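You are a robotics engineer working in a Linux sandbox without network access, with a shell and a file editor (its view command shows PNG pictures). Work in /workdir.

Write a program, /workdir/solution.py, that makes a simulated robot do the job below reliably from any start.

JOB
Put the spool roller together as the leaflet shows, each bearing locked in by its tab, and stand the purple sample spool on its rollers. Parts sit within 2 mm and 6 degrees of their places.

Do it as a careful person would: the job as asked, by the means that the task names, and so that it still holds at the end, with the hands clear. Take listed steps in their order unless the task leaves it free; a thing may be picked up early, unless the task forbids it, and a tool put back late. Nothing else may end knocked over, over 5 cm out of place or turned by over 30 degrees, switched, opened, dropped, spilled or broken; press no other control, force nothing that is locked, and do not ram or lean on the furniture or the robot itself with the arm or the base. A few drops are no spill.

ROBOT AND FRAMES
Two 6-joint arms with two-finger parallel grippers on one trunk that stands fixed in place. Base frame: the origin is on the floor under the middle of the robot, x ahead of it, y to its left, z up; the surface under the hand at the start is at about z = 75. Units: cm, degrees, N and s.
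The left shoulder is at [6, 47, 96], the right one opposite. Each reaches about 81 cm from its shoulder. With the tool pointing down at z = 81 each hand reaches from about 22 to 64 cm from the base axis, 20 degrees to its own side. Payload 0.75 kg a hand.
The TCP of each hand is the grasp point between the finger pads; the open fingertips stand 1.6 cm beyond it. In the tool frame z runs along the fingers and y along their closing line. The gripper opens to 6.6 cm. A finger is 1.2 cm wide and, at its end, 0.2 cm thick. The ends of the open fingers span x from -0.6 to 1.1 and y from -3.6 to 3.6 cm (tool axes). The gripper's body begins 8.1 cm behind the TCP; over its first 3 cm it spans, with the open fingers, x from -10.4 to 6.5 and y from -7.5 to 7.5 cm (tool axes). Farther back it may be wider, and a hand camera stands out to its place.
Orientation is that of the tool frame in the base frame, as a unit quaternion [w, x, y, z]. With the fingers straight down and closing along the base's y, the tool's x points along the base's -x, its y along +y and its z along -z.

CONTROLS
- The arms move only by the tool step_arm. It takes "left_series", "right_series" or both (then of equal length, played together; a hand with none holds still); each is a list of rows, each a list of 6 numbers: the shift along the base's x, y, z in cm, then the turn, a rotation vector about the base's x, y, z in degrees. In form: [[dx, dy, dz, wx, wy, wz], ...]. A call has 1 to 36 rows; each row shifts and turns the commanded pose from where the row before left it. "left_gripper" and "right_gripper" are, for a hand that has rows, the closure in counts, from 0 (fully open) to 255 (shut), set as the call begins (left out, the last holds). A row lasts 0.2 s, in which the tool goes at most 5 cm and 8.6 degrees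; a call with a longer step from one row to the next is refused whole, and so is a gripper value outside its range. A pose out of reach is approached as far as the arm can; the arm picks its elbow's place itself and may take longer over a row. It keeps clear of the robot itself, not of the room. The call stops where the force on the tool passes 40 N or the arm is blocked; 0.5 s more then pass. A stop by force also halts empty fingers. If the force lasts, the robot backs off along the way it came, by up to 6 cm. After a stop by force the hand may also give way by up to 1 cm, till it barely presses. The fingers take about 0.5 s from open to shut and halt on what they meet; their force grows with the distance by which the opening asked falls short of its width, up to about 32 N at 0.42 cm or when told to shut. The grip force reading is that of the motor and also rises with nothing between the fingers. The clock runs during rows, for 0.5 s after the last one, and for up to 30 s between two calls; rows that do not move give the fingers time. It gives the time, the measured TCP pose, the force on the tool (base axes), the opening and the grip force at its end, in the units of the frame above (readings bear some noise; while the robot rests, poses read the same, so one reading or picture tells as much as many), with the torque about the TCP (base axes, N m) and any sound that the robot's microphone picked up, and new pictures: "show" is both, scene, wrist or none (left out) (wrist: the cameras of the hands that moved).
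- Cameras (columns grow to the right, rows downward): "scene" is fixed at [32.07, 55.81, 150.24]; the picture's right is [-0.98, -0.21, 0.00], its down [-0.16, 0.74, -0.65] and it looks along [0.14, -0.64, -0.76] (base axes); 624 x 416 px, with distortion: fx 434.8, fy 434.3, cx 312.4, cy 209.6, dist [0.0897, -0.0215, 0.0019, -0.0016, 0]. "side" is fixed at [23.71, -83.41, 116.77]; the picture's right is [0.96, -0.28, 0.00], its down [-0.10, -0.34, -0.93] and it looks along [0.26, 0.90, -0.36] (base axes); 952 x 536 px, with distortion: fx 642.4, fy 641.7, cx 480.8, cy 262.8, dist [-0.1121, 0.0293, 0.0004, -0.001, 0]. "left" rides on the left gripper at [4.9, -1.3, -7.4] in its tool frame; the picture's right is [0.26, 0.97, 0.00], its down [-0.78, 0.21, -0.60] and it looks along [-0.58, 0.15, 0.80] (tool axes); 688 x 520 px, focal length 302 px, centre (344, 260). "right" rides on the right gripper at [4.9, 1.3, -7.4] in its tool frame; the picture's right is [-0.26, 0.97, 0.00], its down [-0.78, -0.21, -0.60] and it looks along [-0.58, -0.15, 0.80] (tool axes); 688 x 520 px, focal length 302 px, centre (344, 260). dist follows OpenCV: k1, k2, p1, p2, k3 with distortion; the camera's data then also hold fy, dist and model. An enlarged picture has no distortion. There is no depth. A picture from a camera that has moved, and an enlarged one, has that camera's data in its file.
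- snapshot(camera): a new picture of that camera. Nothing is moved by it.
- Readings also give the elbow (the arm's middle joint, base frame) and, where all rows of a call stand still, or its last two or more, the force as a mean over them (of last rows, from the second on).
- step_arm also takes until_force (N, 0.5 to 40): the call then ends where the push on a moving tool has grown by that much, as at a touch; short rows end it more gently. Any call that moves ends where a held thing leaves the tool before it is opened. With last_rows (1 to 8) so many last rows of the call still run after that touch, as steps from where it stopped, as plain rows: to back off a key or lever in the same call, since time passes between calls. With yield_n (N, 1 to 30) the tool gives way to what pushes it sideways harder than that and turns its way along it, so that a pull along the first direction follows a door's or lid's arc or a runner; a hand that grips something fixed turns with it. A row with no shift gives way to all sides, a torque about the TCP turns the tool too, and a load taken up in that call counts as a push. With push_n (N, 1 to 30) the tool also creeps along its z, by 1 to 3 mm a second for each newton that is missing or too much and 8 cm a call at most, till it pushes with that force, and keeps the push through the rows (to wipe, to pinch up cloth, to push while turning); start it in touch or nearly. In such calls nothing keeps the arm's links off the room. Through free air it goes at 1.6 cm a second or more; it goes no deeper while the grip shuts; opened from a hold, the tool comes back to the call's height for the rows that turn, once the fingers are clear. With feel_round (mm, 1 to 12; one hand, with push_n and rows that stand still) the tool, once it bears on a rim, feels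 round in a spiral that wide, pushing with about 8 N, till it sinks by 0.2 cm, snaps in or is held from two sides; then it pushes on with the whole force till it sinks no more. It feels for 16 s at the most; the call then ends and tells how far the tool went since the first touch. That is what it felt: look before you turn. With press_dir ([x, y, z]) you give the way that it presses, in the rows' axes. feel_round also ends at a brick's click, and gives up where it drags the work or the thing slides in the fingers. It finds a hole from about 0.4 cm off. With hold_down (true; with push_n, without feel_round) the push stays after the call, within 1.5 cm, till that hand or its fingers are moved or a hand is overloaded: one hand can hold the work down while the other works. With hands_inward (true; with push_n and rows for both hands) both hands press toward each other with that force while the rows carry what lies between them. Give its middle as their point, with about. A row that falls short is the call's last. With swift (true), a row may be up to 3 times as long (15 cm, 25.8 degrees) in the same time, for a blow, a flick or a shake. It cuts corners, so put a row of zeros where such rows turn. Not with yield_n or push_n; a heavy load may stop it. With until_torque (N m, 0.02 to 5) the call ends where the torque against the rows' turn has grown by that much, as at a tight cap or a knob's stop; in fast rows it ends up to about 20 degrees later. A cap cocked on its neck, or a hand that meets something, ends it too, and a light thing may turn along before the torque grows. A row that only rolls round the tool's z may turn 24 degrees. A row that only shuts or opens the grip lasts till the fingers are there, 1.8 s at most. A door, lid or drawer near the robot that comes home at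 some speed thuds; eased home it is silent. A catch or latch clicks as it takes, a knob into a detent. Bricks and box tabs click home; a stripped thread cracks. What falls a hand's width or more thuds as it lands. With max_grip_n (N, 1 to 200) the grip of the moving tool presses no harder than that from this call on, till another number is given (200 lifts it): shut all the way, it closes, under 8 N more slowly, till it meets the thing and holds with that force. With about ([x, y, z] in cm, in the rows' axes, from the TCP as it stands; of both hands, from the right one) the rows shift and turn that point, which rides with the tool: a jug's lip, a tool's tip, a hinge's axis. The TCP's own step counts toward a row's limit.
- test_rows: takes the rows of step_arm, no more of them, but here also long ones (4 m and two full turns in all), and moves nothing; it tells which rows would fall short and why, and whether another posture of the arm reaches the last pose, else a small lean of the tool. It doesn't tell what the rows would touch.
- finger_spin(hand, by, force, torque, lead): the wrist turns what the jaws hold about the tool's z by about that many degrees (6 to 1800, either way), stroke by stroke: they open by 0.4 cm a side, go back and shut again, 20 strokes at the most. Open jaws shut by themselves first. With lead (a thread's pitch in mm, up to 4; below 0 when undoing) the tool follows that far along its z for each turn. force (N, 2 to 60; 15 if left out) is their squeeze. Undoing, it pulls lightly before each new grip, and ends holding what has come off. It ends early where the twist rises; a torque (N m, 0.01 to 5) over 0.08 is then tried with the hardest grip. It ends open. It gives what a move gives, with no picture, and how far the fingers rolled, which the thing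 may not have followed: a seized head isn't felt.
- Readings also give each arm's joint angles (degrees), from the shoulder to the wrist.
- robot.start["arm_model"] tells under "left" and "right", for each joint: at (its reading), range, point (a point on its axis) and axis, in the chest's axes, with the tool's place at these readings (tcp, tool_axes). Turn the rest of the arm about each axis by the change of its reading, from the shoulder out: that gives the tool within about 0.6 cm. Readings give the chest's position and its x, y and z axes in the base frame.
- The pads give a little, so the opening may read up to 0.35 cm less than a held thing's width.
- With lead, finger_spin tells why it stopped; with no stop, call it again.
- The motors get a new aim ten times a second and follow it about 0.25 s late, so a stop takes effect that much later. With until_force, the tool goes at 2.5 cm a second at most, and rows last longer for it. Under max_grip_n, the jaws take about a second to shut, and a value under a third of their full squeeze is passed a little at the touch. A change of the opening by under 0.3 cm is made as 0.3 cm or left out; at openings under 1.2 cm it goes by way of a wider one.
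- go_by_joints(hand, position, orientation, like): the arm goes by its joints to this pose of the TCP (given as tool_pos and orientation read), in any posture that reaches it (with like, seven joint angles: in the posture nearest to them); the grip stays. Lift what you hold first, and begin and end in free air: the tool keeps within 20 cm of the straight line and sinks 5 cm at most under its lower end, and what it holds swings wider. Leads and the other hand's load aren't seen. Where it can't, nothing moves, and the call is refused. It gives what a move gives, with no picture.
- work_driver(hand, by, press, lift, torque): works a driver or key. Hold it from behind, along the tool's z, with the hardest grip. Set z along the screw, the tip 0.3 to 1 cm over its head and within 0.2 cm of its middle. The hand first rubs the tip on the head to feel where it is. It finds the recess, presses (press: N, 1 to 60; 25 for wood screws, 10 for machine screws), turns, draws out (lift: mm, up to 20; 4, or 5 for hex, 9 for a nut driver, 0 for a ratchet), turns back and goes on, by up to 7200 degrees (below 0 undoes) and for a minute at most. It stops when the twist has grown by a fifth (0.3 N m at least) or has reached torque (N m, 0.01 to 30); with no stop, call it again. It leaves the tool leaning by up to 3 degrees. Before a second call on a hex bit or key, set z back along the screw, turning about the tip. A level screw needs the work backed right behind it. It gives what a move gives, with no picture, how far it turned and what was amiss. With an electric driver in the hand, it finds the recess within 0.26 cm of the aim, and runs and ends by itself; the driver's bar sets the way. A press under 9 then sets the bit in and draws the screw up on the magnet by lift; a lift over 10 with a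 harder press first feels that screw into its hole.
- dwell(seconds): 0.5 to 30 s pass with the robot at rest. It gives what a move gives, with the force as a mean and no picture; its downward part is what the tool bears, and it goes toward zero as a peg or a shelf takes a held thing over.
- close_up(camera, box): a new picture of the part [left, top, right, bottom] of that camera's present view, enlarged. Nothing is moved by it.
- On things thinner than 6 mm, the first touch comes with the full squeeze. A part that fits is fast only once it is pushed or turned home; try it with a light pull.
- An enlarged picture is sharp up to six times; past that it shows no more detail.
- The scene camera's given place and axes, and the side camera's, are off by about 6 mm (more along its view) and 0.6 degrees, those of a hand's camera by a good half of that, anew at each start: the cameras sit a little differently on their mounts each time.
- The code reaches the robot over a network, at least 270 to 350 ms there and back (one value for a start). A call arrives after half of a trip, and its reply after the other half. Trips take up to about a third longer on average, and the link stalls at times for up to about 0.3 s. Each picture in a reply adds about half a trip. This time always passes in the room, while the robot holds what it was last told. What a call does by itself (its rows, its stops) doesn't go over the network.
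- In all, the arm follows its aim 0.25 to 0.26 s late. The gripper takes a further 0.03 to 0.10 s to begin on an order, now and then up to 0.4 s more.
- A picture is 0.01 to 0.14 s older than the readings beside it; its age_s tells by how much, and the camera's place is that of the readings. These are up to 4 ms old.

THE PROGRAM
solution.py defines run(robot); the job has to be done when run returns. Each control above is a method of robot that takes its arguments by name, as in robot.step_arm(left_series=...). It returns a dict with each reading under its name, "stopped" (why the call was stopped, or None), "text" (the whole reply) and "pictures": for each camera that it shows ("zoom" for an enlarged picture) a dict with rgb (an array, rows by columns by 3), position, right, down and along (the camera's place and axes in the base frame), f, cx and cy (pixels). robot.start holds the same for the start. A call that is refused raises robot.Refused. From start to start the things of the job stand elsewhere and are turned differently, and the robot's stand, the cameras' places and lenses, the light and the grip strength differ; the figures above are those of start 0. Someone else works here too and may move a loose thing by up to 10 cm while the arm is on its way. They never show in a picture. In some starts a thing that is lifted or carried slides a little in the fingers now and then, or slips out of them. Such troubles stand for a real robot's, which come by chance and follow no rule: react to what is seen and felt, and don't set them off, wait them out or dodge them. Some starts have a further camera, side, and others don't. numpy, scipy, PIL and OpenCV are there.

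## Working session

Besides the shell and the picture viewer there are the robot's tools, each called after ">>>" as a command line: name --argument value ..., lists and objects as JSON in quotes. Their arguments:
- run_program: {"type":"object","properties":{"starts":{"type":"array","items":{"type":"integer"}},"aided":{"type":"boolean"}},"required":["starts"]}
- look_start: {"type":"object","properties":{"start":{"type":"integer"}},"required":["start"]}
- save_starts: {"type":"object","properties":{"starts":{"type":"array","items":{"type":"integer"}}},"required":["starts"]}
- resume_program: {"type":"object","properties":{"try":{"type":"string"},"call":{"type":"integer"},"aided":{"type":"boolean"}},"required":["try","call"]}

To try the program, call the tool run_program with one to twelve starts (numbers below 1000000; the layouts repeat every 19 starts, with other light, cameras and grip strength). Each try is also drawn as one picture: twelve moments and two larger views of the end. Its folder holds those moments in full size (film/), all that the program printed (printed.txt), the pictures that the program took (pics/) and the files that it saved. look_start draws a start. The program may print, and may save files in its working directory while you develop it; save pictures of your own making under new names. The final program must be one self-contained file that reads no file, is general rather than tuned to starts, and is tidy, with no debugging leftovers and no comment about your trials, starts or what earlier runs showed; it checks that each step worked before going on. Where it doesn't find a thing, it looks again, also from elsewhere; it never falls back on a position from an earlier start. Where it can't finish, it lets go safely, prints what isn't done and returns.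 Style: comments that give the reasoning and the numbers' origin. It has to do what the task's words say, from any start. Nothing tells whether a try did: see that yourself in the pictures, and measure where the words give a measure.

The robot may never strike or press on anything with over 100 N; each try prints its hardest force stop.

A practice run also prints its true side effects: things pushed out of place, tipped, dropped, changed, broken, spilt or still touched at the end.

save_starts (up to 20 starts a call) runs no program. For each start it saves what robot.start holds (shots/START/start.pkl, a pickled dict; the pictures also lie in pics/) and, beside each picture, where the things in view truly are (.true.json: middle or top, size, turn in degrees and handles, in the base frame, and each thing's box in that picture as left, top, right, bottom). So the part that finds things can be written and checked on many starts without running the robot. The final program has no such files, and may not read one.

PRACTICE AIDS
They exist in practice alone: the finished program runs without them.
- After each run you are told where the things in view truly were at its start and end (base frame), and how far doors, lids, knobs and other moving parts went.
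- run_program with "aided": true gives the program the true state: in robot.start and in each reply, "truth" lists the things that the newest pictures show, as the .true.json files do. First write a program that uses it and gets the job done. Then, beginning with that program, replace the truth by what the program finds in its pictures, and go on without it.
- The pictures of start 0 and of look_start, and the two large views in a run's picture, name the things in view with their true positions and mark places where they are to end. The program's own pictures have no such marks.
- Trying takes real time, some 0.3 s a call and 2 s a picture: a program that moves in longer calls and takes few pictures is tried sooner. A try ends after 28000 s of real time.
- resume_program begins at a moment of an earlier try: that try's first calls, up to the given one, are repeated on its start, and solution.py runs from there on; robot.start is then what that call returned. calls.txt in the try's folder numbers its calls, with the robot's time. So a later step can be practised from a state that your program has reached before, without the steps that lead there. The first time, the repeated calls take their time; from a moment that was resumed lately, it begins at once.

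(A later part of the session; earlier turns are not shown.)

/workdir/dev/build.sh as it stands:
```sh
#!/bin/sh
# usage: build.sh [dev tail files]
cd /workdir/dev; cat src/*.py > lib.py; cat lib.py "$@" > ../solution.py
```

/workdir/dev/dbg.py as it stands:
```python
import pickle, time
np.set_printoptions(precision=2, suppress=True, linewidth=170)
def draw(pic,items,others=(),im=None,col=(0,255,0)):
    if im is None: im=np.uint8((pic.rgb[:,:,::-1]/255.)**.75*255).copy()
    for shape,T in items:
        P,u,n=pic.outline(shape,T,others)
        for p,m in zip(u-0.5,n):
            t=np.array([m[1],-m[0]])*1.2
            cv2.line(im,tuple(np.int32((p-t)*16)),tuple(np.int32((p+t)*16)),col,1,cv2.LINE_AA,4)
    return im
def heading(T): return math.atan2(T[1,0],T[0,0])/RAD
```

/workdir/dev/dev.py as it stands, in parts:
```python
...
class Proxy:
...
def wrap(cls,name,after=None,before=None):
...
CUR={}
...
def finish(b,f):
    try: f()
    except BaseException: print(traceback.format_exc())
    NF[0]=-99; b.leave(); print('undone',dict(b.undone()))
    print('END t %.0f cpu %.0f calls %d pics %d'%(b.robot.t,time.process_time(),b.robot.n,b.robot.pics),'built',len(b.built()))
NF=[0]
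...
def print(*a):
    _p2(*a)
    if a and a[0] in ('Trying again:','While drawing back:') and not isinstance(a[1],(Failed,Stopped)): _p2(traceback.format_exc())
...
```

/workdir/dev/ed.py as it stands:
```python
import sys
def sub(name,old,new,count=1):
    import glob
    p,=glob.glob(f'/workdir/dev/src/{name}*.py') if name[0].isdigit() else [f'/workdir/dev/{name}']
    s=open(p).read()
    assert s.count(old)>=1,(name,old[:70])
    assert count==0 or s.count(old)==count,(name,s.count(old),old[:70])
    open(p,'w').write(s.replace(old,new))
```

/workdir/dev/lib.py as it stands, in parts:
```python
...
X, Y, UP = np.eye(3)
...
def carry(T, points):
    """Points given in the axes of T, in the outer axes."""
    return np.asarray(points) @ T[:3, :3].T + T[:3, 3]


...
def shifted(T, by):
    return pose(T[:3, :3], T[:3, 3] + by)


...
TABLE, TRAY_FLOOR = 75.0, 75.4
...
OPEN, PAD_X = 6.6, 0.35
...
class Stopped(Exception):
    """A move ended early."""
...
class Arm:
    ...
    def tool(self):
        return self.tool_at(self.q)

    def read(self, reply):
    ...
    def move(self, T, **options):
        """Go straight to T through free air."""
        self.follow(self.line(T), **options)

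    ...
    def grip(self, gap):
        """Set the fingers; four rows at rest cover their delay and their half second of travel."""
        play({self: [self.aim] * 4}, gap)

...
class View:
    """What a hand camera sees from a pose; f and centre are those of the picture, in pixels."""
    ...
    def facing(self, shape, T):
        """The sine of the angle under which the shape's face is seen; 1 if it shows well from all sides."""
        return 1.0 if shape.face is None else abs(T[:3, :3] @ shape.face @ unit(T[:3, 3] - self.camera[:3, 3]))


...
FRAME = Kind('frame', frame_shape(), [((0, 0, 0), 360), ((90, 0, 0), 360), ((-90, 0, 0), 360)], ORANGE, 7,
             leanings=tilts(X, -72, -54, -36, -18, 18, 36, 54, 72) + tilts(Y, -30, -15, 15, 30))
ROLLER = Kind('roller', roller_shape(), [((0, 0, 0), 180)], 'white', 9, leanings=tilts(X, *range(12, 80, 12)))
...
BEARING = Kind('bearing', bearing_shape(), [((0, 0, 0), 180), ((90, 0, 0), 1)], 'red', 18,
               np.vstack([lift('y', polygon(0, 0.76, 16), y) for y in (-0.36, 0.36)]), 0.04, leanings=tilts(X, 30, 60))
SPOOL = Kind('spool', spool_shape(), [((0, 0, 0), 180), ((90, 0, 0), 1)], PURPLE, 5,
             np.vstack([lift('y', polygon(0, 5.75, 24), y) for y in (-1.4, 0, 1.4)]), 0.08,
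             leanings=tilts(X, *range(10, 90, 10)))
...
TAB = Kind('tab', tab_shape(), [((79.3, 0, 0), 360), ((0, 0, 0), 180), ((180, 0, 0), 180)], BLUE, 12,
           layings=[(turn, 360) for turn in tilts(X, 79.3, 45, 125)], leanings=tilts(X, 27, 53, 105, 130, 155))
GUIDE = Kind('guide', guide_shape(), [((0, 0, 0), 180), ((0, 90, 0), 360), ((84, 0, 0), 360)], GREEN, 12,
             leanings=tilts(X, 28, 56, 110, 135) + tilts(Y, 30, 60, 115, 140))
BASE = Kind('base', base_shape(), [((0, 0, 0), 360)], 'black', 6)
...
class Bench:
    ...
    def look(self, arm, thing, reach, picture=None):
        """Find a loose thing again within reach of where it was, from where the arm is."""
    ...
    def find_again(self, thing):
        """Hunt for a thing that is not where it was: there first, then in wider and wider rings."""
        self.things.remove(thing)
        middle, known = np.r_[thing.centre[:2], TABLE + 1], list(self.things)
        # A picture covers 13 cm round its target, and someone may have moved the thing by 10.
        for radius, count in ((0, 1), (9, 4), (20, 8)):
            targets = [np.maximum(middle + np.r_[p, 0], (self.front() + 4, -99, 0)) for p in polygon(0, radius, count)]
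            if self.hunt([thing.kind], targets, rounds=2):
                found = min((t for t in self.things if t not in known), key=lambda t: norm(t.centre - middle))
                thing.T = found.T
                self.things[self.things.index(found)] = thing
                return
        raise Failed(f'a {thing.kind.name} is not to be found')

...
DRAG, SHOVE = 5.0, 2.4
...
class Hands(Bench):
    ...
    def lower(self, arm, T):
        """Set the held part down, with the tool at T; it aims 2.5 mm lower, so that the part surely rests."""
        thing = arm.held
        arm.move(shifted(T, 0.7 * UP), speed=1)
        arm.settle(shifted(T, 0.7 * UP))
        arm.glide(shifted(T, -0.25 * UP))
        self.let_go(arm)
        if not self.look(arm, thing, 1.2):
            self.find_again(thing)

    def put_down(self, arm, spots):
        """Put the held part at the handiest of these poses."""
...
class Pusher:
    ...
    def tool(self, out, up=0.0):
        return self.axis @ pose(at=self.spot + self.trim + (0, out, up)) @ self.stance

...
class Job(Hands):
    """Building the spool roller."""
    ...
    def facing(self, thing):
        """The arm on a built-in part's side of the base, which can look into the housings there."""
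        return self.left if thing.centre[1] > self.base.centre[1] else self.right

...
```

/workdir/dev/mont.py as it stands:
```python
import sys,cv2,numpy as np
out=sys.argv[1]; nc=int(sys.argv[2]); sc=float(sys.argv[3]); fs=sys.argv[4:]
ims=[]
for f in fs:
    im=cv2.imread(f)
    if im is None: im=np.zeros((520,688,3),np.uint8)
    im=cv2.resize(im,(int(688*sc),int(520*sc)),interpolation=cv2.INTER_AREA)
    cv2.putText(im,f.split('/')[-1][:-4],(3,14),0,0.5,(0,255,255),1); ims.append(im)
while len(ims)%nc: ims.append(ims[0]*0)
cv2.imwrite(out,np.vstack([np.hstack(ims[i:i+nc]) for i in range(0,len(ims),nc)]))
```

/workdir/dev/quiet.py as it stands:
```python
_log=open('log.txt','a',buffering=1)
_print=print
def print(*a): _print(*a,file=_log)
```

```bash
cd /workdir/runs; for r in 054_start221 054_start226; do echo $r; grep -n -B8 -A14 "FIND AGAIN" $r/log.txt | sed 's/  */ /g; s/\[ /[/g' | cut -c1-140 | head -34; done; grep -c "recognise" 054_start221/log.txt 054_start226/log.txt 054_start220/log.txt
```

```text
054_start221
237- look bearing True [33.72 -36.8 76.5 ] [-0. 0.01 0.01 -0.2 0.21 -0.16] sp 0.00 sh 0.66 vw 0.83 col 1.00 p084_look_bearing
238- take 414 right bearing cost 3.3 w 0.70 gap 1.60 lean 24 [33.72 -36.8 76.5 ]
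239- last look 1.00 p085_lastlook
240- shut 0.65
241- took gap 0.65 miss [-0. 0. 0.23 -0. -0.04 0. ]
242- put_down 425 bearing [31.05 7.21 76.5 ]
243- hold 427 True [0.01 -0.03 0.04 2.23 0.31 0.3 ] raw [0.02 -0.02 0.04 2.25 0.54 0.31] lean 12 (np.float64(0.97), np.float64(0.97)) sp 0.0
244- look bearing False [31.08 7.2 76.43] [0. 0. 0. 0. 0. 0.] sp 0.00 sh 0.58 vw 0.05 col 0.00 p087_look_bearing
245: FIND AGAIN bearing [31.08 7.2 76.43]
246- recognise left bearing no [34.33 -2.97 76.94] sp 0.65 sh 0.77 vw 0.98 col 0.96 p088_rec_bearing_n
247- recognise left bearing no [34.46 -2.82 77.09] sp 0.65 sh 0.75 vw 0.98 col 0.99 p089_rec_bearing_n
248- recognise left bearing no [34.63 -2.76 77.17] sp 0.66 sh 0.76 vw 0.98 col 0.91 p090_rec_bearing_n
249- recognise left bearing no [34.3 -2.94 76.85] sp 0.68 sh 0.73 vw 0.96 col 0.95 p091_rec_bearing_n
250- recognise left bearing no [34.13 -2.83 77.02] sp 0.64 sh 0.68 vw 0.96 col 0.97 p092_rec_bearing_n
251- recognise left bearing no [28.66 -5.05 77.53] sp 0.15 sh 0.70 vw 0.03 col 0.00 p093_rec_bearing_n
252- recognise left bearing no [38.46 -0.91 77. ] sp 0.13 sh 0.65 vw 1.00 col 0.07 p094_rec_bearing_n
253- recognise left bearing no [28.63 -5.56 77.08] sp 0.07 sh 0.75 vw 0.06 col 0.00 p095_rec_bearing_n
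254- scan left [31.08 7.2 76. ] t 1001 cpu 158 ['bearing']
255- recognise left bearing no [31.85 -4.43 77.23] sp 0.00 sh 0.00 vw 0.00 col 0.00 p096_rec_bearing_n
256- recognise left bearing no [32.25 -4.29 77.4 ] sp 0.00 sh 0.00 vw 0.00 col 0.00 p097_rec_bearing_n
257- recognise left bearing no [31.51 -3.98 77.37] sp 0.00 sh 0.62 vw 0.13 col 0.81 p098_rec_bearing_n
258- recognise left bearing no [31.48 -4.07 77.37] sp 0.00 sh 0.60 vw 0.09 col 0.00 p099_rec_bearing_n
259- scan left [31.08 7.2 76. ] t 1028 cpu 169 ['bearing']
054_start226
247- look bearing True [37.07 -34.03 76.49] [-0.07 0.06 0. -0. 0. -1.49] sp 0.00 sh 0.63 vw 0.86 col 1.00 p099_look_bearing
248- take 440 right bearing cost 3.8 w 0.70 gap 1.60 lean 24 [37.07 -34.03 76.49]
249- last look 1.00 p100_lastlook
250- shut 0.65
251- took gap 0.65 miss [-0.05 0. -0.02 0. 0.19 -0. ]
252- put_down 448 bearing [36.97 7.87 76.5 ]
253- hold 450 True [-0.05 0.01 0.03 0.06 -0.41 -0.32] raw [-0.05 0.01 0.03 0.05 -2.63 -0.33] lean 24 (np.float64(0.78), np.float64(0.78)) sp
254- look bearing False [37.03 8.09 76.28] [0. 0. 0. 0. 0. 0.] sp 0.00 sh 0.48 vw 0.04 col 0.00 p102_look_bearing
255: FIND AGAIN bearing [37.03 8.09 76.28]
256- recognise left bearing no [33.94 -3.75 77.29] sp 0.81 sh 0.45 vw 0.67 col 0.99 p103_rec_bearing_n
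257- recognise left bearing no [33.89 -3.83 77.35] sp 0.70 sh 0.41 vw 0.69 col 0.99 p104_rec_bearing_n
258- recognise left bearing no [33.49 -4.67 77.03] sp 0.67 sh 0.38 vw 0.25 col 1.00 p105_rec_bearing_n
259- scan left [37.03 8.09 76. ] t 1084 cpu 176 ['bearing']
260- scan left [37.03 8.09 76. ] t 1098 cpu 178 ['bearing']
261- scan left [43.39 14.45 76. ] t 1104 cpu 178 ['bearing']
262- scan left [31.08 14.45 76. ] t 1107 cpu 179 ['bearing']
263- recognise left bearing no [34.05 -4.19 77.74] sp 0.85 sh 0.44 vw 0.82 col 0.99 p106_rec_bearing_n
264- recognise left bearing no [34.03 -3.81 77.33] sp 0.73 sh 0.41 vw 0.69 col 0.99 p107_rec_bearing_n
265- recognise left bearing no [32.77 -8.83 77.73] sp 0.62 sh 0.38 vw 0.77 col 0.89 p108_rec_bearing_n
266- recognise left bearing no [34.04 -3.57 77.55] sp 0.78 sh 0.44 vw 0.68 col 0.98 p109_rec_bearing_n
267- recognise left bearing no [34.05 -4.13 77.78] sp 0.85 sh 0.46 vw 0.86 col 0.99 p110_rec_bearing_n
268- recognise left bearing no [32.76 -8.82 77.84] sp 0.66 sh 0.36 vw 0.73 col 0.91 p111_rec_bearing_n
269- recognise left bearing no [29.03 -12.28 77.31] sp 0.21 sh 0.86 vw 0.02 col 0.00 p112_rec_bearing_n
054_start221/log.txt:63
054_start226/log.txt:66
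054_start220/log.txt:20
```

```bash
cd /workdir/runs; for r in 054_start221 054_start226; do echo $r; awk '/FIND AGAIN/{f=1} f' $r/log.txt | grep -v "bearing no" | sed 's/  */ /g; s/\[ /[/g' | cut -c1-140 | head -20; done; python3 ../dev/mont.py /tmp/m.png 2 0.9 054_start221/p087_look_bearing.jpg 054_start226/p102_look_bearing.jpg $(ls 054_start221/p1*_rec_bearing_y.jpg | tail -1) $(ls 054_start226/p1*_rec_bearing_y.jpg | tail -1)
```

```text
054_start221
 FIND AGAIN bearing [31.08 7.2 76.43]
 scan left [31.08 7.2 76. ] t 1001 cpu 158 ['bearing']
 scan left [31.08 7.2 76. ] t 1028 cpu 169 ['bearing']
 scan left [37.45 13.57 76. ] t 1048 cpu 170 ['bearing']
 scan left [24.91 13.57 76. ] t 1052 cpu 170 ['bearing']
 scan left [24.91 0.84 76. ] t 1055 cpu 191 ['bearing']
 recognise left bearing YES [31.57 6.9 76.12] sp 0.00 sh 0.72 vw 0.89 col 1.00 p121_rec_bearing_y
 scan left [37.45 0.84 76. ] t 1085 cpu 211 []
 look bearing True [31.12 6.98 76.49] [0.08 -0.02 0.01 0. -1.23 -0.47] sp 0.00 sh 0.59 vw 1.00 col 1.00 p122_look_bearing
 look bearing True [31.03 6.98 76.49] [-0.09 0. 0.01 -0. 0.01 0.04] sp 0.00 sh 0.62 vw 1.00 col 1.00 p123_look_bearing
 take 489 left bearing cost 5.2 w 2.20 gap 3.10 lean 28 [31.03 6.98 76.49]
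 last look 1.00 p124_lastlook
 shut 2.05
 took gap 2.05 miss [-0. 0.02 -0.01 0.15 0. -0.03]
 hold 498 True [0.02 0.01 0.04 -0.07 0.33 -0.13] raw [0.02 0.01 0.05 -0.08 0.33 -0.13] lean 25 sp 0.39 sh 0.80 vw 0.87 col 1.00 p125_hold
 assembly 499 left True [0.01 -0.13 -0. 0.08 -0.03 0.11] z 74.99 whole 0.86 sp 0.00 sh 0.91 vw 0.63 col 1.00 p126_asm
 cradle 499
 glide 502 [-0.05 0.02 0.48 0.05 -0.02 0.37] F [-2.6 4.8 -0.1]
 lean 503 [0.05 -0.07 0.09 -0.09 -0.14 -0.28] F [-2.2 2.7 1. ]
 assembly 508 left True [0.01 0.01 0.02 -0.11 -0. -0.1 ] z 75.01 whole 0.89 sp 0.10 sh 0.94 vw 0.80 col 1.00 p127_asm
054_start226
 FIND AGAIN bearing [37.03 8.09 76.28]
 scan left [37.03 8.09 76. ] t 1084 cpu 176 ['bearing']
 scan left [37.03 8.09 76. ] t 1098 cpu 178 ['bearing']
 scan left [43.39 14.45 76. ] t 1104 cpu 178 ['bearing']
 scan left [31.08 14.45 76. ] t 1107 cpu 179 ['bearing']
 scan left [31.08 1.72 76. ] t 1113 cpu 199 ['bearing']
 scan left [43.39 1.72 76. ] t 1142 cpu 218 ['bearing']
 recognise left bearing YES [37.75 7.88 76.13] sp 0.00 sh 0.74 vw 0.61 col 0.99 p126_rec_bearing_y
 scan left [43.39 14.45 76. ] t 1172 cpu 219 []
 look bearing True [37.23 7.8 76.49] [0.06 -0.03 0. 0. 0.04 0.04] sp 0.00 sh 0.57 vw 1.00 col 1.00 p127_look_bearing
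 take 503 left bearing cost 4.6 w 2.20 gap 3.10 lean 25 [37.23 7.8 76.49]
 last look 1.00 p128_lastlook
 shut 2.09
 took gap 2.09 miss [0. -0.03 0.05 0.09 0. 0. ]
 hold 516 True [0.02 0.01 0.02 -0.14 0.96 -0.26] raw [0.03 0. 0.01 -0.14 0.97 -0.27] lean 25 sp 0.43 sh 0.79 vw 0.89 col 1.00 p129_hold
 assembly 517 left True [0.04 -0.08 0. -0.1 -0.01 0.14] z 75.01 whole 0.85 sp 0.03 sh 0.91 vw 0.68 col 1.00 p130_asm
 cradle 517
 glide 520 [-0.06 0.03 0.48 0.06 0.01 0.12] F [-2.7 5. 1.5]
 lean 521 [0.06 -0.09 0.25 -0.26 -0.43 -0.16] F [-1.1 1.5 2. ]
 lean 522 [-0.06 -0.01 -0.03 0.09 -0.07 -0.07] F [-2.7 2.8 0.5]
```

View /tmp/m.png

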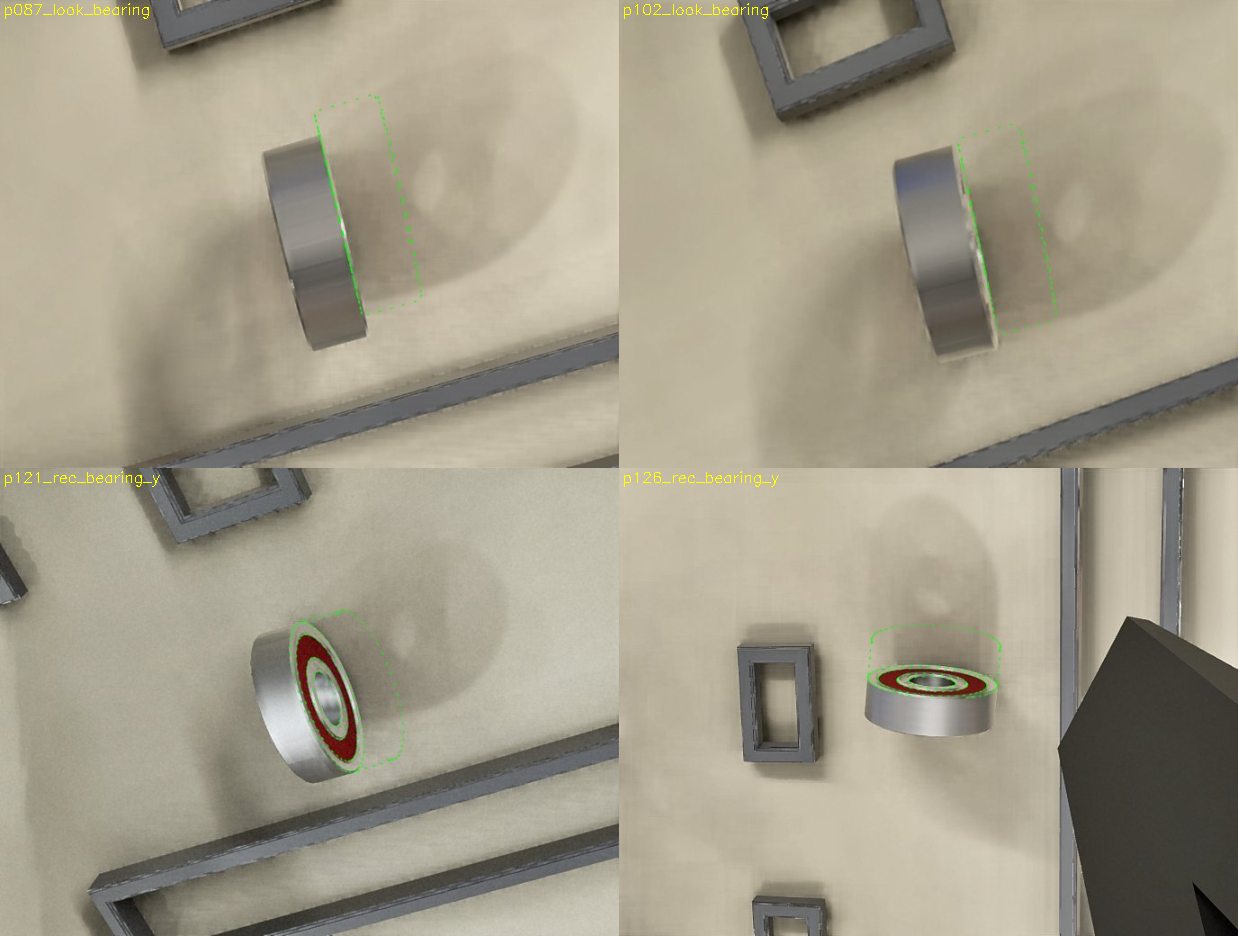

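```bash
cd /workdir/dev; cat > /tmp/e3.py <<'E'
from ed import sub
sub('85','''        if not self.look(arm, thing, 1.2):
            self.find_again(thing)

    def put_down''','''        # A bearing that stands edge on to the camera is not looked at till it is taken again.
        if View(arm.tool @ arm.mount).facing(thing.shape, thing.T) > 0.2 and not self.look(arm, thing, 1.2):
            self.find_again(thing)

    def put_down''')
sub('70','''        for radius, count in ((0, 1), (9, 4), (20, 8)):
''','''        for radius, count, rounds in ((0, 1, 4), (9, 4, 2), (20, 8, 2)):
''')
sub('70','''targets, rounds=2):
                found''','''targets, rounds=rounds):
                found''')
E
PYTHONPATH=. python3 /tmp/e3.py; ./build.sh; python3 lint.py; awk 'length>120' lib.py
cat > chaos2.py <<'E'
CH=dict(done=set(),left=None,p={BASE:.2,FRAME:.4,ROLLER:.4,BEARING:.2,TAB:.25,GUIDE:.5,SPOOL:.4},most={BASE:8,FRAME:16,ROLLER:12,BEARING:9,TAB:20,GUIDE:11,SPOOL:12})
def _tu(arm,r,thing,*a):
    CH['left']=None
    if thing not in CH['done']:
        CH['done'].add(thing); rng=CH['rng']
        if rng.random()<CH['p'][thing.kind]: CH['left']=int(rng.integers(0,CH['most'][thing.kind]))
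wrap(Arm,'take_up',_tu)
_play=play
def play(orders,gap=None):
    _play(orders,gap)
    arm=next(iter(orders))
    if arm.held and gap is None and CH['left'] is not None:
        CH['left']-=1
        if CH['left']<0:
            CH['left']=None
            print('CHAOS drop',arm.robot.n,arm.name,arm.held.kind.name,carry(arm.tool@arm.hold,arm.held.shape.centre))
            CUR.clear()
            arm.grip(min(OPEN,arm.grasp.gap+.4))
            if carry(arm.tool@arm.hold,arm.held.shape.skin)[:,2].min()<TABLE+7: arm.move(shifted(arm.tool,(1.5 if arm.held.kind is not BEARING else 2.5)*UP),speed=1,learn=0)
            arm.grip(0)
            if arm.gap<arm.grasp.width/2: raise Stopped('chaos: the held thing left the tool')
            print('CHAOS regripped',arm.gap); raise Stopped('chaos: regripped')
def _abort(b,n): pass
_rec=Job.recover
def _r(b,n):
    NF[0]=min(NF[0],0)
    if b.robot.t>3900 or n>4: raise KeyboardInterrupt('dev abort')
    return _rec(b,n)
Job.recover=_r
wrap(Hands,'shove',lambda b,r,t: print('  shoved',t.centre,'up',t.T[2,:3]),lambda b,t: print(' SHOVE',b.robot.n,t.kind.name,t.centre,'up',t.T[2,:3]))
wrap(Bench,'find_again',lambda b,r,t: print('  FOUND',t.kind.name,t.centre,'up',t.T[2,:3],'yaw %.0f'%heading(t.T)))
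def run(robot):
    CH['rng']=np.random.default_rng(int(abs(sum(robot.start['left_tool_pos'])*100+sum(robot.start['right_tool_pos'])*7000)))
    b=Job(Proxy(robot))
    finish(b,b.work)
E
./build.sh dbg.py quiet.py dev.py chaos2.py; python3 -c "import ast;ast.parse(open('../solution.py').read())"
```

```text
undefined set()
attrs set()
unused ['run'] []
```

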